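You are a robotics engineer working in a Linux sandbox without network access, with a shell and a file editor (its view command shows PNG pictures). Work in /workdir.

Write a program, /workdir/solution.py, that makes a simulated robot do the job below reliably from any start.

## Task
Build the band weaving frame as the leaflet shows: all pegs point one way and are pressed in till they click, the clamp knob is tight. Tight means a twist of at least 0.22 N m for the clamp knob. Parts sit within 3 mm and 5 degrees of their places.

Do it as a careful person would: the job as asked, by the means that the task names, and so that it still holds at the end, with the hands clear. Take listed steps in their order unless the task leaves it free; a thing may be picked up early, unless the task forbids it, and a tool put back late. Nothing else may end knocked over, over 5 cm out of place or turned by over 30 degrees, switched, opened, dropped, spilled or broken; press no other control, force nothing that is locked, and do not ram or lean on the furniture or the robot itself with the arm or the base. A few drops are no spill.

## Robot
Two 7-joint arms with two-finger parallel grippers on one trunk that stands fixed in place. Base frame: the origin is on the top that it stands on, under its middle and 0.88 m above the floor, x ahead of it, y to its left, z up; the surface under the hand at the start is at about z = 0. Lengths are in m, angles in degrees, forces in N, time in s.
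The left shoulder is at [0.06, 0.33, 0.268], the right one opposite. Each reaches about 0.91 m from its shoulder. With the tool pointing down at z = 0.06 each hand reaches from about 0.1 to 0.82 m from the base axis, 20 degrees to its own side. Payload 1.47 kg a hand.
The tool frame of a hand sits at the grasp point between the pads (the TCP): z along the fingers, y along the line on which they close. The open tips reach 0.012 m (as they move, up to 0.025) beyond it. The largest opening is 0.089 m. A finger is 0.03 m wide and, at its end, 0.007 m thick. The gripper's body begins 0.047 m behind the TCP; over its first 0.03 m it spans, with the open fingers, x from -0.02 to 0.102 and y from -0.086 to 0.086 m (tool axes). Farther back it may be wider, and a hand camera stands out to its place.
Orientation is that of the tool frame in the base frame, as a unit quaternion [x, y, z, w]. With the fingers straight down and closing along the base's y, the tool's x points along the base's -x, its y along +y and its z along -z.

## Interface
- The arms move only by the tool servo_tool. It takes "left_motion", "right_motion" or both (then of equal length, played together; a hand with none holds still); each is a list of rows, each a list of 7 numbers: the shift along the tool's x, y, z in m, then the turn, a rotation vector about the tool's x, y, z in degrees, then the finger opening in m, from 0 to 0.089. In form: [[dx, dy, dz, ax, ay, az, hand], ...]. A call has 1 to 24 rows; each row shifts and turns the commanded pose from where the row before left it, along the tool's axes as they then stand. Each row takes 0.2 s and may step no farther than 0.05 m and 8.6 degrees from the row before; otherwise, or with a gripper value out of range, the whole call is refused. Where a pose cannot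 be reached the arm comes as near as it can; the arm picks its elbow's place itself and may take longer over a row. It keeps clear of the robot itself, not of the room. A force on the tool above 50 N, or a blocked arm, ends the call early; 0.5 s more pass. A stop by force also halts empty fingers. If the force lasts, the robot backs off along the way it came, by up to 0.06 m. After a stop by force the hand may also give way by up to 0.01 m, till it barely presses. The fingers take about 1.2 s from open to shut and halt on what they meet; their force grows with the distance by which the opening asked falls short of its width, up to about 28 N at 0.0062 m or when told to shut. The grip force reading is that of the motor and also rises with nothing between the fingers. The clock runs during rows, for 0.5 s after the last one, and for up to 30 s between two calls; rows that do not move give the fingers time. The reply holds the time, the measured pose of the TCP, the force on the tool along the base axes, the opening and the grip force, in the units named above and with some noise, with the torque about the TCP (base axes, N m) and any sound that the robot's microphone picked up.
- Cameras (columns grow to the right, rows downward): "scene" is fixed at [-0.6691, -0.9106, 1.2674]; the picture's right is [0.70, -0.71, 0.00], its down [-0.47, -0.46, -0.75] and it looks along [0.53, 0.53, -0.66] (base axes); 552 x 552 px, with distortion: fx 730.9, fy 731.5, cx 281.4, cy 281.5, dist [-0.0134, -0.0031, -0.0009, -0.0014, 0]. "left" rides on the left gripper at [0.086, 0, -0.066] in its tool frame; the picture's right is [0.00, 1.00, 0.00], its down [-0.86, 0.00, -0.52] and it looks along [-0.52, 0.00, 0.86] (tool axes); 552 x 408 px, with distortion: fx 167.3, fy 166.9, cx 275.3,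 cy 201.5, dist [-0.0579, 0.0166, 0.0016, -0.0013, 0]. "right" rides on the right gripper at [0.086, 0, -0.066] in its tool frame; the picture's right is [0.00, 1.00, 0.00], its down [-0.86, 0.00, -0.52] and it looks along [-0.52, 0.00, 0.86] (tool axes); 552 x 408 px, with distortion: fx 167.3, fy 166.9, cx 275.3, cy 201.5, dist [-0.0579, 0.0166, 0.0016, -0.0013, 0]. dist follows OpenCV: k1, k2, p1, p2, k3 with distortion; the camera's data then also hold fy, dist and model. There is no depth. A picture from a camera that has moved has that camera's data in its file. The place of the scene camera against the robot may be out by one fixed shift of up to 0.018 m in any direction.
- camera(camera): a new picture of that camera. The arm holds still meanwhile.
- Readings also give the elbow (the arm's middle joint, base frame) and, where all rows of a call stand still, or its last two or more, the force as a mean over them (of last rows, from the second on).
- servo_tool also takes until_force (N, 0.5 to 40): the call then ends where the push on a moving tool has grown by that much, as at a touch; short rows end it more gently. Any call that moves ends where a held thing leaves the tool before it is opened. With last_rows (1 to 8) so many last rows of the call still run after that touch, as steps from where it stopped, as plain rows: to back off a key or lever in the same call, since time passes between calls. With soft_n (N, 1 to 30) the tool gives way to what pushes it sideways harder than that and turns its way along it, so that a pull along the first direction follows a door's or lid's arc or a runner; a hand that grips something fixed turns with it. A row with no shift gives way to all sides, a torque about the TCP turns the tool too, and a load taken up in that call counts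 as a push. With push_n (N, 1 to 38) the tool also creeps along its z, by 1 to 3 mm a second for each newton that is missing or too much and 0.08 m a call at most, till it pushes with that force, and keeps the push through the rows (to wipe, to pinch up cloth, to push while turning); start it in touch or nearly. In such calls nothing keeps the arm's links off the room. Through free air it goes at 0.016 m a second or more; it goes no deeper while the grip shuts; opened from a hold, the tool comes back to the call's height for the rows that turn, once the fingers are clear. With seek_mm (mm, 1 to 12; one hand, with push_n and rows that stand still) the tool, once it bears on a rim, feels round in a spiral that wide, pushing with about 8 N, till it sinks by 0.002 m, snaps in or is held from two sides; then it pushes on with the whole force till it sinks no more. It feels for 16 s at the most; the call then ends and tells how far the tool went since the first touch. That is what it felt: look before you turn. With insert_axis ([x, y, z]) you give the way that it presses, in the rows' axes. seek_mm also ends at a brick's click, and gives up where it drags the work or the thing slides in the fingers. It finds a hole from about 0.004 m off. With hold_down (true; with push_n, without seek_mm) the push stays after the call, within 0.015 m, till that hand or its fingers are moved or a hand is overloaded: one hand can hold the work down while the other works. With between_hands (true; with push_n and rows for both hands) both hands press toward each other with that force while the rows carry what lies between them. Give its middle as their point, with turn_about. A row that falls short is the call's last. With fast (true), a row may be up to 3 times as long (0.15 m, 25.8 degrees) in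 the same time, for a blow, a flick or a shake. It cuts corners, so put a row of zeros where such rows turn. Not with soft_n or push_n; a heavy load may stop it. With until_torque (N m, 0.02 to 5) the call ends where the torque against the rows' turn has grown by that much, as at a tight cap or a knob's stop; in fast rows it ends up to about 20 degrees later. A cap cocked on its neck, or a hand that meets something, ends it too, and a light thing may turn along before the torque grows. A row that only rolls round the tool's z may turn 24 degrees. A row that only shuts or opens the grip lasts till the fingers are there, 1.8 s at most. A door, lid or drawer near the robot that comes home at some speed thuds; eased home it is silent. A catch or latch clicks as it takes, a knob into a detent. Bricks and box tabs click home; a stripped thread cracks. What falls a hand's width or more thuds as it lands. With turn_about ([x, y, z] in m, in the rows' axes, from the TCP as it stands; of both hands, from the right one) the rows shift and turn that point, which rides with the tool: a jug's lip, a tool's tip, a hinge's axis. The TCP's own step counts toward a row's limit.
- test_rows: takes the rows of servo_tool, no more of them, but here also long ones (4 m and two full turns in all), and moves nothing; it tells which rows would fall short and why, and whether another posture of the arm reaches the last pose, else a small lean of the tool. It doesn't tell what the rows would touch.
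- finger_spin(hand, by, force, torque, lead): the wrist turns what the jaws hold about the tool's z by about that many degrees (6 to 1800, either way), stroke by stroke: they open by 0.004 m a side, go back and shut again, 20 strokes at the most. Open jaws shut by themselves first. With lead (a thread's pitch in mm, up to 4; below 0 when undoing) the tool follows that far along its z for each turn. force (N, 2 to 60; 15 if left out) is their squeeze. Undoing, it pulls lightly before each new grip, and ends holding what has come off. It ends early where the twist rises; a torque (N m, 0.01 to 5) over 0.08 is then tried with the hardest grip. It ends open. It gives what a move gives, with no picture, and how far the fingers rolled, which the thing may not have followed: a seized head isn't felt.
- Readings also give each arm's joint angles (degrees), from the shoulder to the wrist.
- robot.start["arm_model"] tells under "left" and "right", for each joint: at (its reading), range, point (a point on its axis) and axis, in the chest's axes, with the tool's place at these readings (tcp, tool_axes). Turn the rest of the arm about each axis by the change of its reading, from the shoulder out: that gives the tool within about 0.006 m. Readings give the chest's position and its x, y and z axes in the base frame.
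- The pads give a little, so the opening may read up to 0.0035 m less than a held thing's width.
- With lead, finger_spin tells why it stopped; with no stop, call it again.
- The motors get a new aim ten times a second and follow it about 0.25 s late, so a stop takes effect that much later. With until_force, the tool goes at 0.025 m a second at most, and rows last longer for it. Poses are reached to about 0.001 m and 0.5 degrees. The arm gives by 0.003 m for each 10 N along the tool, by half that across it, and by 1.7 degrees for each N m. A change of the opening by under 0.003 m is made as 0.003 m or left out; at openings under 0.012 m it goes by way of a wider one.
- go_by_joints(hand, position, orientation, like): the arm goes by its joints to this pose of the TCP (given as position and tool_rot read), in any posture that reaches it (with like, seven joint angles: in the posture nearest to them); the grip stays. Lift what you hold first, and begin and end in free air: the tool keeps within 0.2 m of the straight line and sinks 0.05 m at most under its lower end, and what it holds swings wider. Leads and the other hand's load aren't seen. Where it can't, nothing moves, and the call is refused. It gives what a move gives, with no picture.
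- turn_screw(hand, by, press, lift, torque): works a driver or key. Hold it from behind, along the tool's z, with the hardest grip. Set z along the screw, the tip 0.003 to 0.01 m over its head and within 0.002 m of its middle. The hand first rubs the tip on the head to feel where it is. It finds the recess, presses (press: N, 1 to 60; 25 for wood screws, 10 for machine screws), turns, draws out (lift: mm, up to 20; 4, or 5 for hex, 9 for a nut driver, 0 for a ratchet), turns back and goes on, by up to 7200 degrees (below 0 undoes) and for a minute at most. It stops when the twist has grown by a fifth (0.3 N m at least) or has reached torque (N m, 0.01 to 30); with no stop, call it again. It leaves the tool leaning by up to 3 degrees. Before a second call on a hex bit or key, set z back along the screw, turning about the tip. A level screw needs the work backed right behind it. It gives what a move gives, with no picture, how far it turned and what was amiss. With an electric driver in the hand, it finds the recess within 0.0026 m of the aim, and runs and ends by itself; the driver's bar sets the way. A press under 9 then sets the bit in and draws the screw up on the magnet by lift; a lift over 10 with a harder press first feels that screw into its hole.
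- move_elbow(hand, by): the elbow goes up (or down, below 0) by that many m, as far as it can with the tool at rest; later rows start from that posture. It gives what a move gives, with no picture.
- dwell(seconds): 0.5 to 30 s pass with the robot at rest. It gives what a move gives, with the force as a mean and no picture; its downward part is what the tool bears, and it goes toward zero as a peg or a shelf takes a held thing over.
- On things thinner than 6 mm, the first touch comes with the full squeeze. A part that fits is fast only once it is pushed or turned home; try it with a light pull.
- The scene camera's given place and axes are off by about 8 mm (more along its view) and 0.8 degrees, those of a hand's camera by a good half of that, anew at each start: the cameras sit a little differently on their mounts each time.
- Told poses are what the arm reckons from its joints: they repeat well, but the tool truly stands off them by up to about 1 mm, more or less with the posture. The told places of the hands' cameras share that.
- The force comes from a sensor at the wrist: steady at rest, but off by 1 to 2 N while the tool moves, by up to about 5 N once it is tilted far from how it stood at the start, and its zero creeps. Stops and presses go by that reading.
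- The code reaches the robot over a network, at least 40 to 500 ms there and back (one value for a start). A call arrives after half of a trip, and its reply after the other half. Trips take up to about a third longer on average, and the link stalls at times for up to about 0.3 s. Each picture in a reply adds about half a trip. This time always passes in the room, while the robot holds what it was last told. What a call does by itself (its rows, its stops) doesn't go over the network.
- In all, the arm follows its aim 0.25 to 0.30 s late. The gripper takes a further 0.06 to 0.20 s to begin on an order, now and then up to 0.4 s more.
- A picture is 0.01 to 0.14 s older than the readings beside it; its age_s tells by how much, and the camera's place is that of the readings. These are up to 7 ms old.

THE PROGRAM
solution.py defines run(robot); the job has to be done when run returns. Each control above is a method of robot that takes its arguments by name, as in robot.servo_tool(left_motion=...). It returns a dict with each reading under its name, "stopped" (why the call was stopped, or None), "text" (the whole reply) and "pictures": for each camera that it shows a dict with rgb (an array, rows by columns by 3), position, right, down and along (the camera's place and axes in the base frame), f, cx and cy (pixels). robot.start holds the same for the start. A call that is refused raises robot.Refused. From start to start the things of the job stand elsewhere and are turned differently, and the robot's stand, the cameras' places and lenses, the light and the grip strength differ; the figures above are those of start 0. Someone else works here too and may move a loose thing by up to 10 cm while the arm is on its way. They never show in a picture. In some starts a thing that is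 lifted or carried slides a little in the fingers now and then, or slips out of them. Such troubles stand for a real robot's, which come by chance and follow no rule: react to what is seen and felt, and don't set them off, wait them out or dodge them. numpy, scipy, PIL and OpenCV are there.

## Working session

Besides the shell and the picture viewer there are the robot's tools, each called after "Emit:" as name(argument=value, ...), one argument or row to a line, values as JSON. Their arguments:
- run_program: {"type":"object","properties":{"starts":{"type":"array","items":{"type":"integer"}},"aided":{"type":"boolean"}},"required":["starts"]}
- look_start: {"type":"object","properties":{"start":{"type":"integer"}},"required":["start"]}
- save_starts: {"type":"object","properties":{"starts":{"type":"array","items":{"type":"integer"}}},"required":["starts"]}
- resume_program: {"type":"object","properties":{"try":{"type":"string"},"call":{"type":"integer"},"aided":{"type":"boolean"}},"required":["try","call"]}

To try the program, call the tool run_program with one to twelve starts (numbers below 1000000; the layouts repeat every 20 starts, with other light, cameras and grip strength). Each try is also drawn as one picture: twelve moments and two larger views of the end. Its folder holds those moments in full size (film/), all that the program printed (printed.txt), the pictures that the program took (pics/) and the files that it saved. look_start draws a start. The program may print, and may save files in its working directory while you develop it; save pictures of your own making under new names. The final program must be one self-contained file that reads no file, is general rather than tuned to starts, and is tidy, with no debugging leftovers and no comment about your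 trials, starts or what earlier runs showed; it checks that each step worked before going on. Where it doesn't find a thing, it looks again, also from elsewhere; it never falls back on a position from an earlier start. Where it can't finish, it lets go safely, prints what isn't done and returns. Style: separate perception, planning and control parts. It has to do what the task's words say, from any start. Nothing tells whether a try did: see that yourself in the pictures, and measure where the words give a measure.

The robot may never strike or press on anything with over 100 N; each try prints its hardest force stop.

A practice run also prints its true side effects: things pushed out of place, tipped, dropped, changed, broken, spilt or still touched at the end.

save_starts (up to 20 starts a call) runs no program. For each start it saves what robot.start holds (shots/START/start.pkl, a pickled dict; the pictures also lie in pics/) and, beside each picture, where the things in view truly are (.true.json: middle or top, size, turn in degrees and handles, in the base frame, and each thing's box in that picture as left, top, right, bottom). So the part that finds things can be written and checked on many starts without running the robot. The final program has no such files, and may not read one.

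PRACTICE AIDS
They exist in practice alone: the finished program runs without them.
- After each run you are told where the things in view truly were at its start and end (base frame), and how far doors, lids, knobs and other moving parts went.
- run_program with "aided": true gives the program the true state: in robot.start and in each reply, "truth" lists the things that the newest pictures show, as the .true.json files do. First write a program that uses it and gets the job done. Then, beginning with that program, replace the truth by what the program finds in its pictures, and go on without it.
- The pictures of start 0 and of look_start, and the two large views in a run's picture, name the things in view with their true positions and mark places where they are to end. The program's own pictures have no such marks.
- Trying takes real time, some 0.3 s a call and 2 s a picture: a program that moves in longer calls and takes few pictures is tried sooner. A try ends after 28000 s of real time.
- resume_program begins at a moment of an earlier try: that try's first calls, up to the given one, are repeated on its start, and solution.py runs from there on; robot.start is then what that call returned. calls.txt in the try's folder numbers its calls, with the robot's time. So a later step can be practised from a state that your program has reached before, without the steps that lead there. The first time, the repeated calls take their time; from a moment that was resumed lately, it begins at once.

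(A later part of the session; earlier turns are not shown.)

```bash
cd /workdir && cat src/50_planning.py
```

```text
# ======================================================================================
# Planning
# ======================================================================================

TRAVEL_GAP, WIDE_MARGIN = 0.014, 0.022
LEAST_AGILITY = 0.02
REST = np.array([-62.0, -30, 0, 118, 0, 92, 0])
JOINT_WEIGHT = np.array([1, 1, 0.7, 0.8, 0.5, 0.5, 0.3])


@dataclass(eq=False)
class Limb:
    """What the planner knows of an arm; what it holds rides on it. Its trail lists the postures
    that it has lately come through."""
    chain: Chain
    joints: np.ndarray
    width: float
    pose: np.ndarray
    trail: list = field(default_factory=list)

    @property
    def hand(self):
        return self.chain.hand

    def balls(self):
        centres, tool = self.chain.body(self.joints)
        hand = np.vstack([HOUSING_BALLS, finger_balls(self.width)])
        return np.vstack([np.c_[centres[0], self.chain.radii],
                          np.c_[apply(tool[0], hand[:, :3]), hand[:, 3]]])


class Room:
    """All that stands in the way: things, the clutter about them, and the robot.

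    Postures at which an arm has had trouble are shunned from then on.
    """

    def __init__(self, limbs):
        self.limbs = limbs
        self.things, self.lost = [], []
        self.shunned = {limb: np.empty((0, 7)) for limb in limbs.values()}
        self.clutter = Clutter(limbs)

    def of_shape(self, shape):
        return [thing for thing in self.things if thing.shape is shape]

    def lose(self, thing):
        """Takes a thing off the list, and keeps in mind where it was last."""
        thing.put(thing.pose)
        self.things.remove(thing)
        self.lost.append(thing)

    def shun(self, course):
        if course is not None:
            self.shunned[course.limb] = np.vstack([self.shunned[course.limb], course.joints[-1]])

    def other(self, limb):
        return next(other for other in self.limbs.values() if other is not limb)

    def standing(self):
        return [thing for thing in self.things if not isinstance(thing.carrier, Limb)]

    def held_by(self, limb):
        return next((thing for thing in self.things if thing.carrier is limb), None)

    def load_of(self, limb):
        held = self.held_by(limb)
        return None if held is None else load_balls(held.shape, inverse(held.offset))

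    def gap(self, centres, radii, things, floor=True):
        """The least gap from each set of balls to the table, the clutter and the things."""
        gaps = np.minimum(centres[..., 2] if floor else 1.0, self.clutter.gap(centres)) - radii
        radii = np.broadcast_to(radii, gaps.shape)
        for thing in things:
            local = apply(inverse(thing.pose), centres)
            near = box_distance(local, thing.shape.low, thing.shape.high) - radii < 0.04
            if near.any():
                gaps[near] = np.minimum(gaps[near], thing.shape.distance(local[near]) - radii[near])
        return np.minimum(gaps.min(-1), 0.04)

    def hand_gap(self, tools, width, load=None, touched=(), without=()):
        """The gap around a hand at these poses; its fingers may meet the touched things."""
        things = [thing for thing in self.standing() if thing not in without]
        others = [thing for thing in things if thing not in touched]
        sets = [(HOUSING_BALLS + (0, 0, 0, 0.002), things), (finger_balls(width), others)]
        if load is not None:
            sets.append((load, others))
        return np.min([self.gap(spread(tools, balls), balls[:, 3], among) for balls, among in sets], 0)

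    def arm_gap(self, limb, joints, width, load=None, without=(), partner=None):
        """The gap around an arm's links, and from its hand and load to the robot; partner gives
        the other arm's balls, if it is not to stay as it is."""
        centres, tools = limb.chain.body(joints)
        links, radii = limb.chain.links, limb.chain.radii
        things = [thing for thing in self.standing() if thing not in without]
        gaps = self.gap(centres[:, links > 2], radii[links > 2] + 0.004, things)
        hand = np.vstack([HOUSING_BALLS[::3], HOUSING_BALLS[48:], finger_balls(width)[::2]]
                         + ([] if load is None else [load]))
        hand_centres = spread(tools, hand)
        fixed = np.vstack([STAND_BALLS, self.other(limb).balls() if partner is None else partner])
        moving = np.concatenate([centres[:, links > 1], hand_centres], 1)
        pairs = [(moving, np.r_[radii[links > 1], hand[:, 3]], fixed[None, :, :3], fixed[:, 3] + 0.004),
                 (centres[:, links > 4], radii[links > 4] - 0.012, centres[:, links < 3], radii[links < 3]),
                 (hand_centres, hand[:, 3], centres[:, links < 6], radii[links < 6])]
        for a, a_radii, b, b_radii in pairs:
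            square = (a * a).sum(-1)[:, :, None] + (b * b).sum(-1)[:, None] - 2 * a @ b.transpose(0, 2, 1)
            apart = np.sqrt(np.maximum(square, 0)) - a_radii[:, None] - b_radii
            gaps = np.minimum(gaps, apart.min((1, 2)))
        return gaps


def spread(tools, balls):
    return np.einsum('nij,kj->nki', tools[:, :3, :3], balls[:, :3]) + tools[:, None, :3, 3]


def load_balls(shape, grip):
    """A held part's balls in the tool's frame; grip is the tool's pose in the part's."""
    return np.c_[apply(inverse(grip), shape.balls[:, :3]), shape.balls[:, 3]]


@dataclass(eq=False)
class Course:
    """A hand's straight way from a hover pose in free air to its work, the last pose."""
    poses: list
    width: float
    cost: float = 0.0
    load: np.ndarray = None
    thing: Thing = None
    grip: object = None
    twin: np.ndarray = None
    seat: object = None
    limb: Limb = None
    joints: np.ndarray = None

    def tool_at(self, out):
        """The tool's pose that has the held thing so far out of its seat, as both are known now."""
        return shift(self.seat.outward * out) @ self.seat.pose @ self.twin @ inverse(self.thing.offset)

    @property
    def out(self):
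        return (place_of(self.limb.pose) - place_of(self.tool_at(0))) @ self.seat.outward

    def swept(self):
        """The arm's balls at its work and just before."""
        return np.vstack([replace_posture(self.limb, joints, self.width).balls() for joints in self.joints[[1, -1]]])


def replace_posture(limb, joints, width):
    return Limb(limb.chain, np.array(joints, float), width, limb.chain.pose(joints))


def posture_cost(chain, joints):
    """Higher near the joints' ends, at full stretch, with the elbow aside and with the wrist bent back."""
    slack = np.minimum(joints - chain.low, chain.high - joints) - JOINT_MARGIN
    cramped = np.maximum(0, 1 - slack / (25, 25, 25, 8, 25, 15, 20)) ** 2
    stiff = np.maximum(0, 2 - chain.agility(joints.reshape(-1, 7)) / LEAST_AGILITY).reshape(joints.shape[:-1])
    return (0.6 * cramped.sum(-1) + 0.8 * stiff + 0.3 * (joints[..., 2] / 60) ** 2 + 0.1 * (joints[..., 4] / 90) ** 2
            + 0.7 * np.clip((20 - joints[..., 5]) / 20, 0, 1))


def workable(room, limb, courses, touched=(), without=(), partner=None):
    """Those of the courses that the arm can follow clear of everything, cheapest first."""
    chain, kept = limb.chain, []
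    for course in courses:
        poses = np.array(course.poses)
        span = np.linalg.norm(poses[:, :3, 3] - 0.247 * poses[:, :3, 2] - chain.shoulder, axis=1)
        if span.max() > 0.73 or span.min() < 0.12:
            continue
        if room.hand_gap(poses, course.width, course.load, touched, without).min() < 0:
            continue
        hovers = np.array([shift(0, 0, rise) @ poses[0] for rise in np.arange(0, 0.17, 0.02)])
        gaps = room.hand_gap(hovers, course.width, course.load, (), without)
        first = int(np.argmax(gaps >= TRAVEL_GAP))
        if gaps[first] >= TRAVEL_GAP and gaps[:first + 1].min() > 0:
            kept.append(replace(course, poses=[hovers[first], *course.poses]))
    if not kept:
        return []
    seeds = np.array([chain.seeds(course.poses[-1]) for course in kept])
    owner = np.repeat(np.arange(len(kept)), seeds.shape[1])
    poses = np.array([course.poses for course in kept])
    joints, reached = chain.solve(poses[owner, -1], seeds.reshape(-1, 7))
    _, distinct = np.unique(np.c_[owner, np.round(joints / 20)][reached], axis=0, return_index=True)
    owner, track = owner[reached][distinct], joints[reached][distinct][:, None]
    for k in range(poses.shape[1] - 2, -1, -1):
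        if len(owner):
            joints, reached = chain.solve(poses[owner, k], track[:, 0], settle=False)
            reached &= abs(joints - track[:, 0]).max(1) < 45
            owner, track = owner[reached], np.concatenate([joints[:, None], track], 1)[reached]
    found = []
    for index in np.unique(owner):
        course, tracks = kept[index], track[owner == index]
        gaps = room.arm_gap(limb, tracks.reshape(-1, 7), course.width, course.load, without, partner)
        gaps = gaps.reshape(len(tracks), -1)
        costs = posture_cost(chain, tracks).max(1) + 1.2 * np.maximum(0, 1 - gaps.min(1) / 0.03) ** 1.5
        costs += 0.8 * (abs(tracks[:, -1:] - room.shunned[limb]).max(2) < 12).sum(1)
        costs[(gaps.min(1) < 0.003) | (gaps[:, 0] < 0.008)] = np.inf
        if np.isfinite(costs.min()):
            found.append(replace(course, limb=limb, joints=tracks[costs.argmin()],
                                 cost=course.cost + costs.min()))
    return sorted(found, key=lambda course: course.cost)


def spans(a, b):
    """The lengths of the ways from each of the postures a to each of b."""
    return np.linalg.norm((a[:, None] - b) * JOINT_WEIGHT, axis=2)


class Pathfinder:
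    """Finds postures that lead an arm to a goal, keeping a wide margin where there is room for one."""

    def __init__(self, room, limb, goal, rng, barred=()):
        self.room, self.limb, self.rng, self.barred = room, limb, rng, barred
        self.load, self.margin = room.load_of(limb), WIDE_MARGIN
        self.ends = np.array([limb.joints, goal])
        self.end_gaps = self.gaps(self.ends)
        self.agility = min(LEAST_AGILITY, 0.8 * limb.chain.agility(self.ends).min())

    def gaps(self, joints):
        room, limb = self.room, self.limb
        tools = limb.chain.frames(joints)[:, 7] @ limb.chain.tool
        return np.min([0.6 - tools[:, 2, 3], 0.15 - tools[:, 2, 2], room.hand_gap(tools, limb.width, self.load),
                       room.arm_gap(limb, joints, limb.width, self.load)], 0)

    def clear(self, joints):
        """Which postures keep the margin, or near the ends as much of it as the ends allow."""
        away = abs(joints[:, None] - self.ends).max(2)
        fine = self.gaps(joints) >= np.minimum(self.margin, (self.end_gaps - 0.004 + 0.0005 * away).min(1))
        if self.load is not None:
            fine &= self.limb.chain.agility(joints) > self.agility
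        for posture in self.barred:
            fine &= abs(joints - posture).max(1) > 5
        return fine

    def passable(self, a, b):
        steps = np.linspace(a, b, int(np.linalg.norm((b - a) * JOINT_WEIGHT) / 1.5) + 3)
        return self.clear(steps[::5]).all() and self.clear(steps).all()

    def allowed(self, joints):
        return np.clip(joints, self.limb.chain.low + JOINT_MARGIN, self.limb.chain.high - JOINT_MARGIN)

    def through(self, nodes):
        """The shortest way by some of these postures, checking stretches as they are needed."""
        nodes = np.vstack([self.ends, nodes[self.clear(nodes)]])
        lengths, proven = spans(nodes, nodes) + 10, set()
        for _ in range(150):
            _, before = dijkstra(lengths, indices=1, return_predecessors=True)
            if before[0] < 0:
                break
            way = [0]
            while way[-1] != 1:
                way.append(before[way[-1]])
            for a, b in zip(way, way[1:]):
                if (a, b) not in proven and not self.passable(nodes[a], nodes[b]):
                    lengths[a, b] = lengths[b, a] = 0
                    break
                proven.add((a, b))
            else:
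                return list(nodes[way[1:]])
        return None

    def sprout(self, tree, hints):
        """Adds branches to a tree of ways: toward the hints, and anywhere from where it is thin."""
        tips = np.array([way[-1] for way in tree])
        thin = (spans(tips, tips) < 20).sum(1) ** -2.0
        stems = np.r_[spans(hints, tips).argmin(1), self.rng.choice(len(tips), 24, p=thin / thin.sum())]
        aims = np.vstack([hints, self.allowed(tips[stems[len(hints):]] + self.rng.normal(size=(24, 7)) * 15)])
        shares = np.arange(1, 16) * 1.5 / np.linalg.norm((aims - tips[stems]) * JOINT_WEIGHT + 1e-6, axis=1)[:, None]
        steps = tips[stems, None] + np.minimum(shares, 1)[..., None] * (aims - tips[stems])[:, None]
        reached = self.clear(steps.reshape(-1, 7)).reshape(shares.shape).cumprod(1).sum(1)
        tree += [tree[stem] + [line[count - 1]] for stem, line, count in zip(stems, steps, reached)
                 if count > 1 and spans(line[[count - 1]], tips).min() > 2]

    def through_narrows(self, known, rounds):
        """A way where two trees meet that grow from the ends."""
        trees, tried = ([[self.ends[0]]], [[self.ends[1]]]), set()
        for _ in range(rounds):
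            for tree, rival in (trees, trees[::-1]):
                hints = np.vstack([known, [way[-1] for way in rival]])
                self.sprout(tree, hints[self.rng.permutation(len(hints))[:8]])
            apart = spans(*(np.array([way[-1] for way in tree]) for tree in trees))
            pairs = [(a, apart[a].argmin()) for a in np.argsort(apart.min(1))]
            for a, b in [pair for pair in pairs if pair not in tried][:5]:
                tried.add((a, b))
                if self.passable(trees[0][a][-1], trees[1][b][-1]):
                    return self.straightened(trees[0][a] + trees[1][b][::-1])
        return None

    def straightened(self, way):
        kept = [0]
        while kept[-1] < len(way) - 1:
            kept.append(next(k for k in range(len(way) - 1, kept[-1], -1)
                             if k == kept[-1] + 1 or self.passable(way[kept[-1]], way[k])))
        return [way[k] for k in kept[1:]]

    def find(self):
        chain, ends = self.limb.chain, self.ends
        if self.passable(*ends):
            return [ends[1]]
        rises = (0.05, 0.1, 0.16, 0.24)
        raised, reached = chain.solve(np.array([shift(0, 0, rise) @ chain.pose(end) for end in ends for rise in rises]),
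                                      np.repeat(ends, len(rises), 0), settle=False)
        known, way = np.vstack([raised[reached], REST, *self.limb.trail]), None
        for scatter, count in ((0, 0), (12, 50), (25, 100)):
            nodes = ends[0] + self.rng.uniform(size=(count, 1)) * (ends[1] - ends[0])
            nodes += (self.rng.normal(size=(count, 7)) + (0, -0.5, 0, -0.5, 0, 0.5, 0)) * scatter
            way = way or self.through(np.vstack([known, self.allowed(nodes)]))
        for margin, rounds in ((0.016, 20), (0.009, 45)):
            if way is None:
                self.margin = margin
                way = self.through(known) or self.through_narrows(known, rounds)
        if way is None:
            raise NoWay(f'the {self.limb.hand} arm finds no clear way')
        return way


def way_out(room, limb):
    """The end of the straight move that best takes a hand from its work into free air."""
    load, back = room.load_of(limb), -limb.pose[:3, 2]
    if room.hand_gap(limb.pose[None], limb.width, load)[0] >= TRAVEL_GAP - 0.002:
        return None
    ways = [UP, back, UP + back, back * (1, 1, 0), *ring(UP * 0.6, UP, 1.0, 8)[:, :3]]
    lengths = np.arange(0, 0.17, 0.008)
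    best, least = None, np.inf
    for rank, way in enumerate(unit(np.array(ways))):
        poses = np.array([shift(way * length) @ limb.pose for length in lengths])
        joints, reached = limb.chain.solve(poses, np.tile(limb.joints, (len(poses), 1)), settle=False)
        hand = room.hand_gap(poses, limb.width, load)
        gaps = np.array([hand, room.arm_gap(limb, joints, limb.width, load)])
        closer = np.maximum(0, np.minimum(gaps[:, :1], 0.005) - gaps).max(0)
        costs = (lengths + 0.004 * rank + 40 * np.maximum.accumulate(closer)
                 + 15 * np.maximum(0, TRAVEL_GAP + 0.004 - hand) + np.cumsum(~reached))
        if costs[1:].min() < least:
            best, least = poses[1 + costs[1:].argmin()], costs[1:].min()
    return best
```

```bash
cd /workdir && cat src/55_handling.py
```

```text
@dataclass(eq=False)
class Grip:
    """The tool's pose in a part's frame, the width held and the opening to come with."""
    pose: np.ndarray
    width: float
    opening: float
    cost: float = 0.0


def pinch(point, heading, lean, width, below, ahead=0.0):
    """The tool's pose with the finger tips' lowest corner so far below a point, and their
    middle so far from it toward the heading."""
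    tip = apply(shift(point) @ turn('z', heading), (ahead, 0, 0.015 * abs(np.sin(np.radians(lean))) - below))
    return shift(tip) @ aim(heading, lean) @ shift(0, 0, -finger_reach(width))


def post_grips(shape):
    length = shape.high[2]
    for rest, (width, half) in zip(shape.rests, ((.036, .01), (.02, .018)) * 2):
        holds = [(length - 0.04, -90, lean, 0) for lean in (-45, -55, -62)]
        holds += [(0.65 * length, heading, lean, 0.1) for heading, lean in ((-90, -25), (-90, -36), (90, 20), (90, 29))]
        holds += [(length / 2, heading, lean, 0.3) for heading in (-90, 90) for lean in (0, -25, 25)]
        for station, heading, lean, cost in holds:
            pose = inverse(rest) @ pinch((0, station, 0), heading, lean, width, half - 0.002)
            yield Grip(pose, width, width + 0.016, cost)


def peg_grips():
    for lean in (0, 6):
        yield Grip(pinch((0, -0.051, 0), -90, lean, .016, .013), .016, .032, 0.5)
    for heading, lean in product((-90, 90), (0, -12, 12, -25, 25, -35, 35)):
        yield Grip(pinch((0, -0.005, 0), heading, lean, .016, .014), .016, .032, 0.2 + abs(lean) / 200)
    for station, heading, lean in ((-.03, -90, 0), (-.03, -90, 6), (0, 90, 0), (0, -90, -20), (0, 90, 20)):
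        yield Grip(pinch((0, station, 0), heading, lean, .016, .0068), .016, .032, 0.5)


def disc_grips(height, width, depths):
    for (below, cost), lean in product(depths, (0, 15, 25, 33, -25)):
        if below > 0.02 * abs(np.sin(np.radians(lean))):
            pose = pinch((0, 0, height), 0, lean, width, below, -0.014 * np.sin(np.radians(lean)))
            yield Grip(pose, width, width + 0.016, cost + abs(lean) / 150)


GRIPS = {
    BASE: [Grip(pinch((0, RAIL_Y, RAIL_TOP), heading, lean, .038, .022), .038, .064, abs(lean) / 100)
           for heading in (0, 180) for lean in (0, -15, 15)],
    BLOCK: [Grip(pinch((0, 0, BLOCK_HEIGHT), heading, lean, .036, below), .036, .05, abs(lean) / 100 + cost)
            for below, cost in ((.02, 0), (.013, 0.4)) for heading in (-90, 90) for lean in (0, -15, 15, -28, 28)],
    WASHER: list(disc_grips(.0015, .0255, ((.0092, 0), (.0009, 0.5)))),
    KNOB: list(disc_grips(.0135, .034, ((.0115, 0),))),
    **dict.fromkeys(PEGS, list(peg_grips())),
    **{shape: list(post_grips(shape)) for shape in POSTS.values()}}


def same_turns(shape):
    """The turns that leave a part as it is, each with a cost for using it."""
    if shape in (WASHER, KNOB):
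        return [(turn('z', yaw), 0) for yaw in range(0, 360, 30)]
    if shape in PEGS:
        return [(turn('y', roll), abs(roll) / 60) for roll in (0, -12, 12, -24, 24)]
    return [(np.eye(4), 0)]


@dataclass(eq=False)
class Seat:
    """Where a part is to go: a pose on an anchor, or in the room.

    The part comes from the way given, in the anchor's axes. It meets the seat's rim at the
    entry's distance, and the hand slides it in till it is short of the seat by so much.
    """
    offset: np.ndarray
    anchor: Thing = None
    entry: float = 0.015
    short: float = 0.0
    way: tuple = (0, 0, 1)
    cost: float = 0.0

    @property
    def pose(self):
        return self.offset if self.anchor is None else self.anchor.pose @ self.offset

    @property
    def outward(self):
        return np.array(self.way, float) if self.anchor is None else self.anchor.pose[:3, :3] @ self.way

    @property
    def across(self):
        return np.linalg.svd(self.outward[None])[2][1:]

    @property
    def needs_backing(self):
        return self.way[2] == 0

    @property
    def back(self):
        """The post's face behind a peg's seat, as a pose whose y points away from it."""
        return self.anchor.pose @ shift(0, POST_FACE, self.offset[2, 3])


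def outlook(target, heading, lean, distance):
    """The pose of a hand whose camera looks at a target from that distance."""
    return shift(target) @ aim(heading, lean) @ shift(-CAMERA_PLACE - distance * CAMERA_SIGHT)


class Planner:
    """Chooses arms, grips and places, with the arm that does not work at its rest."""

    def __init__(self, room):
        self.room = room
        self.rests = {limb: replace_posture(limb, REST, WIDEST).balls() for limb in room.limbs.values()}
        self.backing_costs = {}

    def reachable(self, limb, courses, touched=(), without=()):
        return workable(self.room, limb, courses, touched, without, self.rests[self.room.other(limb)])

    def picks(self, limb, thing, grips):
        """Ways to take a thing where it lies."""
        courses, room = [], self.room
        neighbours = [other for other in room.standing() if other is not thing and other.shape is not TRAY]
        for grip, (twin, cost) in product(grips, same_turns(thing.shape)):
            tool = thing.pose @ twin @ grip.pose
            if tool[2, 2] < -0.42 and abs(tool[2, 1]) < 0.43 and room.hand_gap(
                    tool[None], grip.width, touched=[thing])[0] >= 0:
                poses = [shift(0, 0, rise) @ tool for rise in (0.08, 0.03, 0.015, 0)]
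                fingers = finger_balls(grip.opening)
                spare = room.gap(spread(np.array(poses), fingers), fingers[:, 3], neighbours, floor=False).min()
                cost += grip.cost + 2 * max(0, 1 - spare / 0.006)
                courses.append(Course(poses, grip.opening, cost, None, thing, grip, twin))
        return self.reachable(limb, courses, touched=[thing])

    def placings(self, limb, thing, grips, seat):
        """Ways to bring a thing to a seat."""
        courses = []
        for grip, (twin, cost) in product(grips, same_turns(thing.shape)):
            tool = seat.pose @ twin @ grip.pose
            if tool[2, 2] < -0.3:
                lead = seat.entry + 0.018
                poses = [shift(seat.outward * out) @ tool for out in (lead, (lead + seat.short) / 2, seat.short)]
                load = load_balls(thing.shape, grip.pose) - (0, 0, 0, 0.002)
                courses.append(Course(poses, grip.opening, seat.cost + cost, load, thing, grip, twin, seat))
        return self.reachable(limb, courses, [seat.anchor], [thing])

    def pushes(self, limb, face, touched, partner):
        """Ways to set shut finger tips on an upright face, given as a pose whose y points away from it."""
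        courses, tips = [], finger_balls(0.0)
        for heading, lean, roll in product(range(0, 181, 30), (30, 45, 60, 75), range(0, 360, 90)):
            hand = aim(heading, lean) @ turn('z', roll)
            centres = apply(hand, tips[:, :3])
            depth = centres[:, 1] - tips[:, 3]
            if tips[depth < depth.min() + 0.004, 2].min() < finger_reach(0.0) - 0.022:
                continue
            touch = centres[depth < depth.min() + 0.0015].mean(0)
            tool = face @ shift(-touch[0], -depth.min(), -touch[2]) @ hand
            poses = [shift(face[:3, 1] * out) @ tool for out in (0.035, 0.003)]
            courses.append(Course(poses, 0.0, abs(heading - 90) / 120 + (75 - lean) / 120))
        return workable(self.room, limb, courses, touched, partner=partner)

    def backings(self, course):
        """Ways for the other hand to bear the post against a course that presses a peg in."""
        return self.pushes(self.room.other(course.limb), course.seat.back, [course.seat.anchor], course.swept())

    def backing_cost(self, course):
        """What a course costs more for the other hand's part in it."""
        if course.seat.needs_backing and course not in self.backing_costs:
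            self.backing_costs[course] = min([np.inf] + [max(0, way.cost - 1.3) for way in self.backings(course)])
        return self.backing_costs.get(course, 0.0)

    def ends(self, thing, seat):
        return {limb: self.placings(limb, thing, GRIPS[thing.shape], seat) for limb in self.room.limbs.values()}

    def best_pick(self, things, ends):
        """The pick that leads most cheaply to one of the placings, and that cost."""
        pairs = [(pick.cost + placing.cost, pick, placing) for thing in things for limb, placings in ends.items()
                 for pick in self.picks(limb, thing, dict.fromkeys(placing.grip for placing in placings))
                 for placing in placings if placing.grip is pick.grip]
        best, least = None, np.inf
        for cost, pick, placing in sorted(pairs, key=lambda pair: pair[0]):
            if cost < least and cost + self.backing_cost(placing) < least:
                best, least = pick, cost + self.backing_cost(placing)
        return best, least

    def moving_cost(self, thing, seat):
        return self.best_pick([thing], self.ends(thing, seat))[1]

    def free_places(self, thing):
        """Where a thing can be laid down: in an empty cradle, or on the bare table."""
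        shape, room = thing.shape, self.room
        others = [other for other in room.standing() if not other.rides_on(thing)]
        places = [Seat(shift(cradle), tray, 0.012) for tray in room.of_shape(TRAY) for cradle in CRADLES
                  if shape in PEGS and not overlaps(Thing(shape, tray.pose @ shift(cradle)), others)]
        spots = grid(np.arange(0.18, 0.41, 0.03), np.arange(-0.5, 0.5, 0.03),
                     [0] if shape in (WASHER, KNOB) else range(0, 360, 30))
        poses = np.array([shape.lying(shape.rests[0], *spot) for spot in spots])
        gaps = room.gap(spread(poses, shape.balls), shape.balls[:, 3], others, floor=False)
        costs = 0.5 + 30 * (0.04 - gaps) + 2 * np.hypot(spots[:, 0] - 0.32, (spots[:, 1] - thing.middle[1]) / 2)
        return places + [Seat(poses[k], cost=costs[k]) for k in np.argsort(costs) if gaps[k] > 0.016][:400]

    def stopovers(self, thing, ends):
        """Free places for a thing from which a pick leads to one of the placings."""
        for place in self.free_places(thing) if any(ends.values()) else []:
            with thing.supposed_at(place.pose):
                onward = self.best_pick([thing], ends)[1]
            if onward < np.inf:
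                yield replace(place, cost=place.cost + onward)

    def places_for(self, thing, planned, seat):
        """Where to take a held thing, in the order of liking."""
        yield from dict.fromkeys((planned, seat))
        if thing.shape is BASE:
            yield from self.work_places(thing)
        else:
            yield from islice(self.stopovers(thing, self.ends(thing, seat)), 30)
        yield from self.free_places(thing)[:60]

    def first_pick(self, things, seat):
        """The pick to begin with and where to take the thing: to the seat if that goes well,
        else to a stopover."""
        ends = self.ends(things[0], seat)
        best, least = self.best_pick(things, ends)
        place = seat
        if least > 3.0 + seat.cost and things[0].shape is not BASE:
            for thing in things:
                for stopover in islice(self.stopovers(thing, ends), 10 if best else 60):
                    pick, cost = self.best_pick([thing], self.ends(thing, stopover))
                    if cost < least:
                        best, least, place = pick, cost, stopover
                    if least < 4.0 and place is not seat:
                        return best, place
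        if best is None:
            raise Trouble(f'no hand can bring the {things[0].shape.name} to its place')
        return best, place

    def onward(self, thing, grip, places):
        """The way to the first of the places that a thing can reach in this grip."""
        for place in places:
            for course in self.placings(thing.carrier, thing, [grip], place):
                if self.backing_cost(course) < np.inf:
                    return course
        raise Trouble(f'there is no place for the {thing.shape.name} in this grip')

    def strokes(self, knob):
        """A course down onto the knob and round with it, as far as there is room."""
        grip = GRIPS[KNOB][0]
        for sweep in (240, 180, 120, 60):
            courses = []
            for yaw in range(0, 360, 15):
                tool = knob.pose @ turn('z', yaw) @ grip.pose
                poses = [shift(0, 0, 0.05) @ tool] + [tool @ turn('z', roll) for roll in range(0, sweep + 1, 15)]
                gap = self.room.hand_gap(np.array(poses), grip.opening, touched=self.room.things).min()
                courses.append(Course(poses, grip.opening, 100 * max(0, 0.012 - gap), None, knob, grip))
            found = [course for limb in self.room.limbs.values() for course in self.reachable(limb, courses, [knob])]
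            if found and (min(course.cost for course in found) < 1.2 or sweep == 60):
                return min(found, key=lambda course: course.cost), sweep
        raise Trouble('no hand has room to turn the knob')

    def outlooks(self, limb, target, aims):
        """Ways to look at a target, from (heading, lean, distance) in the order of liking."""
        found = self.reachable(limb, [Course([outlook(target, *way)], WIDEST, 0.1 * k) for k, way in enumerate(aims)])
        return [replace(course, cost=course.cost + 8 * gap_between(*course.poses)) for course in found]

    def side_views(self, course):
        """Ways for the other hand to look along the closing line of a course's fingers at its seat."""
        seat, shape, worker = course.seat, course.thing.shape, course.swept()
        lead = shift(seat.outward * (seat.entry + 0.012)) @ seat.pose
        tip, tail = apply(lead, [(0, PEG_END, 0), (0, -PEG_END, 0)] if shape in PEGS else [(0, 0, 0), shape.middle])
        marks, closing = np.array([tip, tail, tip - seat.outward * 0.011]), course.poses[-1][:3, 1]
        hands, courses = [aim(*way) for way in product(range(0, 360, 30), (0, 25, 50))], []
        for side, rise, distance in product(range(0, 360, 18), (20, 35, 50, 65), (0.16, 0.22, 0.29)):
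            toward = (turn('z', heading_of(closing) + side) @ turn('y', -rise))[:3, 0]
            eye = tip + distance * toward
            enter, leave = ball_passage(marks[:, None] - worker[:, :3], (eye - marks)[:, None], worker[:, 3])
            hidden = (np.maximum(enter, 0) < np.minimum(leave, 1)).any(1)
            for thing in self.room.standing():
                if thing.rides_on(seat.anchor.carrier or seat.anchor):
                    back = inverse(thing.pose)
                    hidden |= thing.shape.hides(apply(back, marks), apply(back, eye), 0.0)
            cost = hidden @ (2, 0.5, 0.5) + 3 * (1 - abs(toward @ closing)) + 6 * distance
            for hand in hands:
                x, y, z = -toward @ hand[:3, :3]
                if -0.6 * z < x < 0.12 * z and abs(y) < 0.55:
                    courses.append(Course([shift(eye) @ hand @ shift(-CAMERA_PLACE)], WIDEST, cost + abs(y) / 2))
        courses.sort(key=lambda way: way.cost)
        found = []
        for first in range(0, len(courses), 200):
            if not found or found[0].cost > courses[first].cost + 0.3:
                found += workable(self.room, self.room.other(course.limb), courses[first:first + 200],
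                                  partner=worker + (0, 0, 0, 0.01))
                found = sorted((way for way in found if gap_between(*way.poses) < 0.01), key=lambda way: way.cost)
        return found

    def work_places(self, base):
        """Free places for the base at which both arms work well: the pegs' heads toward the far
        side, the posts toward the robot."""
        others = [other for other in self.room.standing() if not other.rides_on(base)]
        spots = grid(np.arange(0.27, 0.335, 0.01), np.arange(-0.2, 0.15, 0.01), np.arange(85, 116, 5))
        poses = np.array([flat(x, y, 0, yaw) for x, y, yaw in spots])
        sole = np.vstack([grid(spaced(-.16, .16, .008), (-.065, .065), (.004, .022, .04)),
                          grid((-.16, .16), spaced(-.065, .065, .008), (.004, .022, .04)),
                          grid(spaced(-.14, .14, .02), spaced(-.05, .05, .02), [.012])])
        gaps = self.room.gap(spread(poses, sole), 0.0, others, floor=False)
        costs = (np.abs(spots - (0.31, 0.08, 100)) / (0.05, 0.12, 25)).sum(1) + 120 * np.maximum(0, 0.022 - gaps)
        return [Seat(poses[k], cost=costs[k]) for k in np.argsort(costs) if gaps[k] > 0.008][:60:3]

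    def work_place(self, base):
        """The best of these for bringing the base there and the posts into it; None if that is where it stands."""
        short, tall = (self.room.of_shape(shape)[0] for shape in POSTS.values())
        seats = [Seat(seat, base, MORTISE_DEPTH) for seat in POST_SEAT.values()]
        best, least = None, np.inf
        for place in self.work_places(base):
            if place.cost + 1.2 > least:
                break
            there = gap_between(place.pose, base.pose) < 0.012 and angle_between(place.pose, base.pose) < 5
            cost = place.cost - 0.3 if there else self.moving_cost(base, place)
            with base.supposed_at(base.pose if there else place.pose):
                cost += min(3.5, self.moving_cost(short, seats[0]))
                with short.supposed_at(seats[0].pose):
                    cost += min(3.5, self.moving_cost(tall, seats[1]))
            if cost < least:
                best, least = None if there else place, cost
        return best
```

```bash
cd /workdir && cat src/60_control.py src/65_scout.py
```

```text
# ======================================================================================
# Control: moving the arms
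# ======================================================================================

STRAY_TOUCH = 14.0


class Arm(Limb):
    """An arm with its newest readings and the opening last asked of its fingers."""

    def __init__(self, start, hand):
        super().__init__(Chain(start, hand), None, None, None)
        self.read(start)
        self.opening = self.width

    def read(self, reply):
        hand = self.hand
        self.joints = np.array(reply[f'{hand}_joint angles'], float)
        self.width = float(np.clip(reply[f'{hand}_width'], 0, WIDEST))
        self.pose = shift(reply[f'{hand}_position'])
        self.pose[:3, :3] = Rotation.from_quat(reply[f'{hand}_tool_rot']).as_matrix()
        self.force = np.array(reply.get(f'{hand}_mean force', reply[f'{hand}_ft_force']), float)
        self.torque = np.array(reply[f'{hand}_wrist_torque'], float)

    def row(self, move=(0, 0, 0), twist=(0, 0, 0)):
        return [float(value) for value in (*move, *twist, self.opening)]

    def row_along(self, move):
        """A row that shifts the hand by a vector in the base's axes."""
        return self.row(self.pose[:3, :3].T @ move)

    def rows_to(self, goal, step, turn_step=6.0):
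        count = int(max(gap_between(self.pose, goal) / step, angle_between(self.pose, goal) / turn_step)) + 1
        poses = [blend(self.pose, goal, k / count) for k in range(count + 1)]
        return [self.row(a[:3, :3].T @ (b[:3, 3] - a[:3, 3]), np.degrees(turn_between(a, b)))
                for a, b in zip(poses, poses[1:])]


class Control:
    """Moves the arms and keeps the room's picture of them up to date."""

    def __init__(self, robot):
        self.robot = robot
        self.arms = {hand: Arm(robot.start, hand) for hand in HANDS}
        self.room = Room(self.arms)
        self.rng = np.random.default_rng(0)
        self.stopped, self.heard, self.course = None, '', None

    def call(self, name, **arguments):
        reply = getattr(self.robot, name)(**arguments)
        for arm in self.arms.values():
            arm.read(reply)
        self.stopped = reply['stopped']
        self.heard += ' '.join(text for text in reply['text'].split('\n') if text.startswith('heard'))
        for arm in self.arms.values():
            held = self.room.held_by(arm)
            if held is not None and (arm.width < 0.008 or f'({arm.hand} hand): the held thing left' in str(self.stopped)):
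                self.room.lose(held)
                raise Trouble(f'the {held.shape.name} slipped out of the {arm.hand} hand')
        return reply

    def picture(self, arm):
        return self.robot.camera(camera=arm.hand)['pictures'][arm.hand]

    def servo(self, motions, **options):
        """Plays rows, given by arm; True if they all ran."""
        length = max(map(len, motions.values()))
        motions = {f'{arm.hand}_motion': rows + [arm.row()] * (length - len(rows))
                   for arm, rows in motions.items()}
        for first in range(0, length, 24):
            try:
                self.call('servo_tool', **{name: rows[first:first + 24] for name, rows in motions.items()}, **options)
            except self.robot.Refused as refusal:
                raise Trouble(f'a move was refused: {refusal}') from None
            if self.stopped:
                return False
        return True

    def rest(self, arm):
        self.servo({arm: [arm.row()] * 3})

    def fingers(self, arm, opening):
        if abs(opening - arm.opening) > 0.002:
            arm.opening = opening
            self.rest(arm)

    def move(self, arm, goal, within=0.003, step=0.012):
        """Straight to a pose through free air."""
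        for _ in range(4):
            if gap_between(arm.pose, goal) < within and angle_between(arm.pose, goal) < 0.25 + 300 * within:
                return
            share = 0.6 if gap_between(arm.pose, goal) < 0.0025 else 1.0
            if not self.servo({arm: arm.rows_to(blend(arm.pose, goal, share), step) + [arm.row()]}, until_force=STRAY_TOUCH):
                raise Trouble(f'the {arm.hand} hand was stopped: {self.stopped}')
        if gap_between(arm.pose, goal) > within + 0.002:
            raise Trouble(f'the {arm.hand} hand does not get to its pose')

    def feel(self, arm, goal, force, step=0.003):
        """Straight toward a pose till it is there or the hand bears on something with about that force."""
        way = unit(place_of(goal) - place_of(arm.pose))
        free, borne = arm.force, 0.0
        for _ in range(4):
            before = arm.pose
            if self.servo({arm: arm.rows_to(goal, step) + [arm.row()]}, until_force=float(force - borne)):
                return
            self.rest(arm)
            borne = max(0.0, (free - arm.force) @ way)
            if borne > 0.6 * force or gap_between(before, arm.pose) < 0.0008:
                return

    def withdraw(self, arm):
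        """Gently out into free air, unless the hand is there."""
        goal = way_out(self.room, arm)
        if goal is not None:
            self.feel(arm, goal, STRAY_TOUCH, 0.005)

    def back_off(self, course):
        """Straight back from a course's work, as far out as that begins."""
        arm, way = course.limb, unit(place_of(course.poses[1]) - place_of(course.poses[-1]))
        length = max(0.0, (place_of(course.poses[1]) - place_of(arm.pose)) @ way)
        self.feel(arm, shift(way * length) @ arm.pose, STRAY_TOUCH, 0.005)

    def park(self, arm):
        if abs(arm.joints - REST).max() > 15:
            self.withdraw(arm)
            self.travel(arm, REST)

    def approach(self, course, alone=True):
        """To the hover pose of a course, with the fingers ready and the other arm out of the way."""
        arm, room, self.course = course.limb, self.room, course
        if alone:
            try:
                self.park(room.other(arm))
            except NoWay:
                self.park(arm)
                self.park(room.other(arm))
        self.withdraw(arm)
        empty = room.held_by(arm) is None
        if empty and room.hand_gap(arm.pose[None], course.width)[0] > 0.008:
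            self.fingers(arm, course.width)
        self.travel(arm, course.joints[0])
        if empty:
            self.fingers(arm, course.width)

    def approach_any(self, courses, alone=False):
        """To the first of the courses that there is a way to, if any; beside the other arm as it
        stands, unless alone."""
        for course in courses[:4]:
            try:
                self.approach(course, alone)
                return course
            except NoWay:
                continue
        return None

    def travel(self, arm, goal):
        """By the joints to a posture, round everything that is known."""
        barred = []
        for _ in range(8):
            finder = Pathfinder(self.room, arm, goal, self.rng, barred)
            for posture in finder.find():
                refused = self.swing(arm, posture, 35 if finder.margin == WIDE_MARGIN else 22)
                if refused is not None:
                    break
            else:
                return
            barred.append((arm.joints + refused) / 2)
        raise NoWay(f'the {arm.hand} arm is refused its way')

    def swing(self, arm, goal, stride):
        """Along a straight line of the joints; gives the posture that was refused, if any."""
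        start = arm.joints
        arm.trail = [posture for posture in arm.trail if abs(posture - start).max() > 4][-20:] + [start]
        count = int(abs((goal - start) * (1, 1, 1, 1, 1, 1, 0.6)).max() / stride) + 1
        for posture in np.linspace(start, goal, count + 1)[1:]:
            pose = arm.chain.pose(posture)
            try:
                self.call('go_by_joints', hand=arm.hand, position=pose[:3, 3].tolist(), like=posture.tolist(),
                          orientation=Rotation.from_matrix(pose[:3, :3]).as_quat().tolist())
            except self.robot.Refused:
                return posture
            if self.stopped:
                raise Trouble(f'the {arm.hand} arm was stopped: {self.stopped}')
        return None


# ======================================================================================
# Control: looking about
# ======================================================================================

BENCH = (0.1, 0.45, -0.6, 0.65)
BEHIND_THE_BENCH = (0.35, 0.7, -0.45, 0.45)
STOCK = {BASE: 1, LEAFLET: 1, TRAY: 1, POSTS['tall post']: 1, POSTS['short post']: 1,
         BLOCK: 1, DARK_PEG: 1, WARP_PEG: 6, KNOB: 1, WASHER: 1}
LARGE = list(STOCK)[:5]


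def aims_about(heading, lean, distance):
    """An aim, and others like it for where an arm cannot take that one."""
    return [(heading + aside, lean * share, distance * farther) for farther in (1, 1.2)
            for aside in (0, 18, -18, 40, -40) for share in (1, 0.5)]


class Scout:
    """Takes the hand cameras where they are needed, and keeps track of where things are."""

    def __init__(self, control, planner):
        self.control, self.planner, self.room = control, planner, control.room
        self.mounts = {arm: Mount(np.eye(4)) for arm in control.arms.values()}
        self.calibrated, self.side_view = False, None

    def look(self, arm):
        picture = self.control.picture(arm)
        return View(picture, self.mounts[arm], arm, self.room.limbs)

    def look_at(self, target, aim_wanted, arms=None):
        """A list with one view of the target, or an empty one if no free hand can take it."""
        courses = [course for arm in arms or self.mounts if self.room.held_by(arm) is None
                   for course in self.planner.outlooks(arm, target, aims_about(*aim_wanted))]
        courses.sort(key=lambda way: way.cost + abs(way.joints[0] - way.limb.joints)[:4].max() / 300)
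        course = self.control.approach_any(courses, alone=True)
        return [] if course is None else [self.look(course.limb)]

    def overview(self, heading=0):
        views = [view for y in (-0.36, -0.05) for view in self.look_at((0.27, y, 0), (heading, -11, 0.43))]
        views += self.look_at((0.48, 0.05, 0.1), (heading / 3, -40, 0.42))
        return views + [view for y in (0.18, 0.48) for view in self.look_at((0.27, y, 0), (heading, -11, 0.43))]

    def calibrate(self, views):
        """Looks at the base from all round and learns from it how the cameras truly sit."""
        base, = self.room.of_shape(BASE)
        self.room.clutter.carve(views, self.room.things)
        close = [view for arm in self.mounts for wanted in ((-75, -11, .21), (0, 20, .24), (0, -30, .2), (75, -11, .21))
                 for view in self.look_at(base.middle * (1, 1, 0.6), wanted, [arm])]
        for mount in self.mounts.values():
            mount.offset = np.eye(4)
        fit(close, [base], [play_of(base, (.01, .01, .001, .2, .2, 3)), *self.mount_plays()],
            (12, 9, 7, 5, 4, 3, 2, 1.5, 1.5))
        if min([0.0] * (len(close) < 5) + [evidence(base, [view], [base]).agreement for view in close]) < 0.5:
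            raise Trouble('the pictures of the base do not agree')
        return close

    def mount_plays(self):
        return [(mount, None, MOUNT_PLAY) for mount in self.mounts.values()]

    def survey(self):
        """Finds every loose thing anew: from high up, then from near, then all over the bench."""
        room = self.room
        views = self.overview()
        for heading in (60, -60):
            if self.take_stock([BASE], views):
                views += self.overview(heading)
        if not room.of_shape(BASE) and self.take_stock([BASE], views):
            raise Trouble('the base is not to be seen')
        seen = []
        if not self.calibrated:
            views += self.calibrate(views)
            seen = [room.of_shape(BASE)[0].middle]
        self.take_stock(LARGE, views)
        for thing in room.lost + room.standing():
            spot = thing.middle * (1, 1, 0)
            if thing.carrier is None and thing.shape is not LEAFLET and all(
                    np.linalg.norm((spot - other)[:2]) > 0.15 for other in seen):
                seen.append(spot)
                views += self.look_at(spot, (0, -11, 0.25)) + self.look_at(spot, (-60 * np.sign(spot[1]), 15, 0.2))
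        missing = self.take_stock(STOCK, views)
        last = room.lost[-1].middle if room.lost else np.array([0.28, 0.2, 0])
        for spot in sorted(grid((0.2, 0.37), np.arange(-0.45, 0.6, 0.2), [0]), key=lambda at: np.linalg.norm(at - last)):
            if set(missing) - {LEAFLET}:
                views += self.look_at(spot, (self.control.rng.uniform(-80, 80), -11, 0.23))
                missing = self.take_stock(missing, views, around=spot)
        if not self.calibrated:
            plays = [play_of(thing, (.003, .003, .0003, .1, .1, 2)) for thing in room.things if thing.shape is not LEAFLET]
            fit(views, room.things, plays + self.mount_plays(), (3, 2, 1.5))
            room.clutter.carve(views, room.things)
            self.calibrated = True
        for shape in set(missing) - {LEAFLET}:
            raise Trouble(f'a {shape.name} is not to be seen')

    def take_stock(self, shapes, views, around=None):
        """Finds the things of these shapes where they were, or elsewhere; gives the shapes that lack some."""
        room = self.room
        for shape in shapes:
            for thing in room.of_shape(shape) if around is None else []:
                if thing.carrier is None and not self.confirm(thing, best_views(views, thing, 3)):
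                    room.lose(thing)
            while len(room.of_shape(shape)) < STOCK[shape]:
                lost = [thing for thing in room.lost if thing.shape is shape]
                found = self.find(shape, views, [thing.middle for thing in lost] if around is None else [around],
                                  around is None)
                if found is None:
                    break
                if lost:
                    room.lost.remove(lost[0])
                    lost[0].put(found.pose)
                room.things.append(lost[0] if lost else found)
        return [shape for shape in shapes if len(room.of_shape(shape)) < STOCK[shape]]

    def find(self, shape, views, spots, anywhere):
        """A thing of that shape: in a seat made for it, about the spots, or anywhere on the bench."""
        things = [thing for thing in self.room.standing() if not any(map(thing.rides_on, self.room.lost))]
        poses = [pose for pose in likely_poses(shape, things) if not overlaps(Thing(shape, pose), things)]
        found = best_fitting(shape, poses, views, things)
        windows = [(x - .14, x + .14, y - .14, y + .14) for x, y, _ in spots]
        windows += [BEHIND_THE_BENCH if shape is LEAFLET else BENCH] * anywhere
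        for window in windows:
            found = found or search(shape, views, things, window, 3 if self.calibrated or shape is not BASE else 1)
        return found

    def confirm(self, thing, views):
        """Refits a loose thing; False, with the thing left as it was, unless the views bear it out."""
        things, was = self.room.standing(), thing.offset
        if not self.calibrated and thing.shape is BASE:
            views = views[:1]
        if views and settle(thing, views, things).agreement > sure_of(thing.shape):
            seen = identify(thing, views, things)
            if seen.shape is thing.shape:
                thing.put(seen.pose)
                return True
        thing.offset = was
        return False

    def refit(self, anchor, views, plays=()):
        """Refits the frame or the tray that an anchor belongs to, together with the other plays."""
        things = self.room.things
        root = next(thing for thing in things if anchor.rides_on(thing) and thing.carrier is None)
        root.put(flat(*root.pose[:2, 3], 0, yaw_of(root.pose)))
        plays = [play_of(root, (.004, .004, .001, .15, .15, 2)), *plays]
        for name, seat in POST_SEAT.items():
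            for post in self.room.of_shape(POSTS[name]):
                if post.carrier is root and all(post is not play[0] for play in plays):
                    post.offset = seat
                    plays.append(play_of(post, IN_ITS_MORTISE))
        fit(views, things, plays, (8, 6, 4, 3, 2, 1.5))
        seen = evidence(root, views, things)
        if seen.sought > 20 and seen.found < 0.55 * seen.sought:
            raise Trouble(f'the {root.shape.name} is not where it was')

    def watch(self, course):
        """Takes the other hand's camera to the side of a course; gives that arm, if it gets there."""
        self.side_view = self.control.approach_any(self.planner.side_views(course))
        return self.side_view and self.side_view.limb

    def sight(self, course, watcher):
        """Places a held part, and what it goes to, by the holding hand's camera and the watcher's."""
        thing, views, things = course.thing, [self.look(course.limb)], self.room.things
        was, plays = thing.offset, [play_of(thing, IN_THE_FINGERS)]
        if watcher is not None:
            views.append(self.look(watcher))
            views[1].mount = Mount(views[1].mount.offset)
            plays.append((views[1].mount, None, BETWEEN_THE_ARMS))
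        if course.seat.anchor is None:
            fit(views, things, plays)
        else:
            self.refit(course.seat.anchor, views, plays)
        best, seen = thing.offset, evidence(thing, views, things)
        if seen.found < 0.85 * seen.sought:
            most = seen.weight + 4
            for across, along, tilt in product((-0.008, 0, 0.008), (0, 0.008), range(-30, 31, 10)):
                thing.offset = shift(across, 0, along) @ turn('y', tilt) @ was
                fit(views, things, plays[:1])
                seen = evidence(thing, views, things)
                if seen.agreement > SURE and seen.weight > most:
                    best, most = thing.offset, seen.weight
        thing.offset = best

    def in_place(self, thing, arms=()):
        """Whether a part is seen to sit on the frame as it is meant to; looks from more sides while in doubt."""
        seat, things = thing.offset, self.room.things
        views = [self.look(arm) for arm in arms]
        side = heading_of(-thing.carrier.pose[:3, 1])
        for heading in (None, side, side + 100, side - 100):
            if heading is not None:
                views += self.look_at(thing.middle, (heading, 20, 0.2))
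            if views:
                self.refit(thing.carrier, views, [play_of(thing, ON_ITS_SEAT)])
                off, seen = thing.offset, evidence(thing, views, things)
                thing.offset = seat
                if seen.agreement > SURE and gap_between(off, seat) < 0.0025 and angle_between(off, seat) < 4:
                    return True
        return False
```

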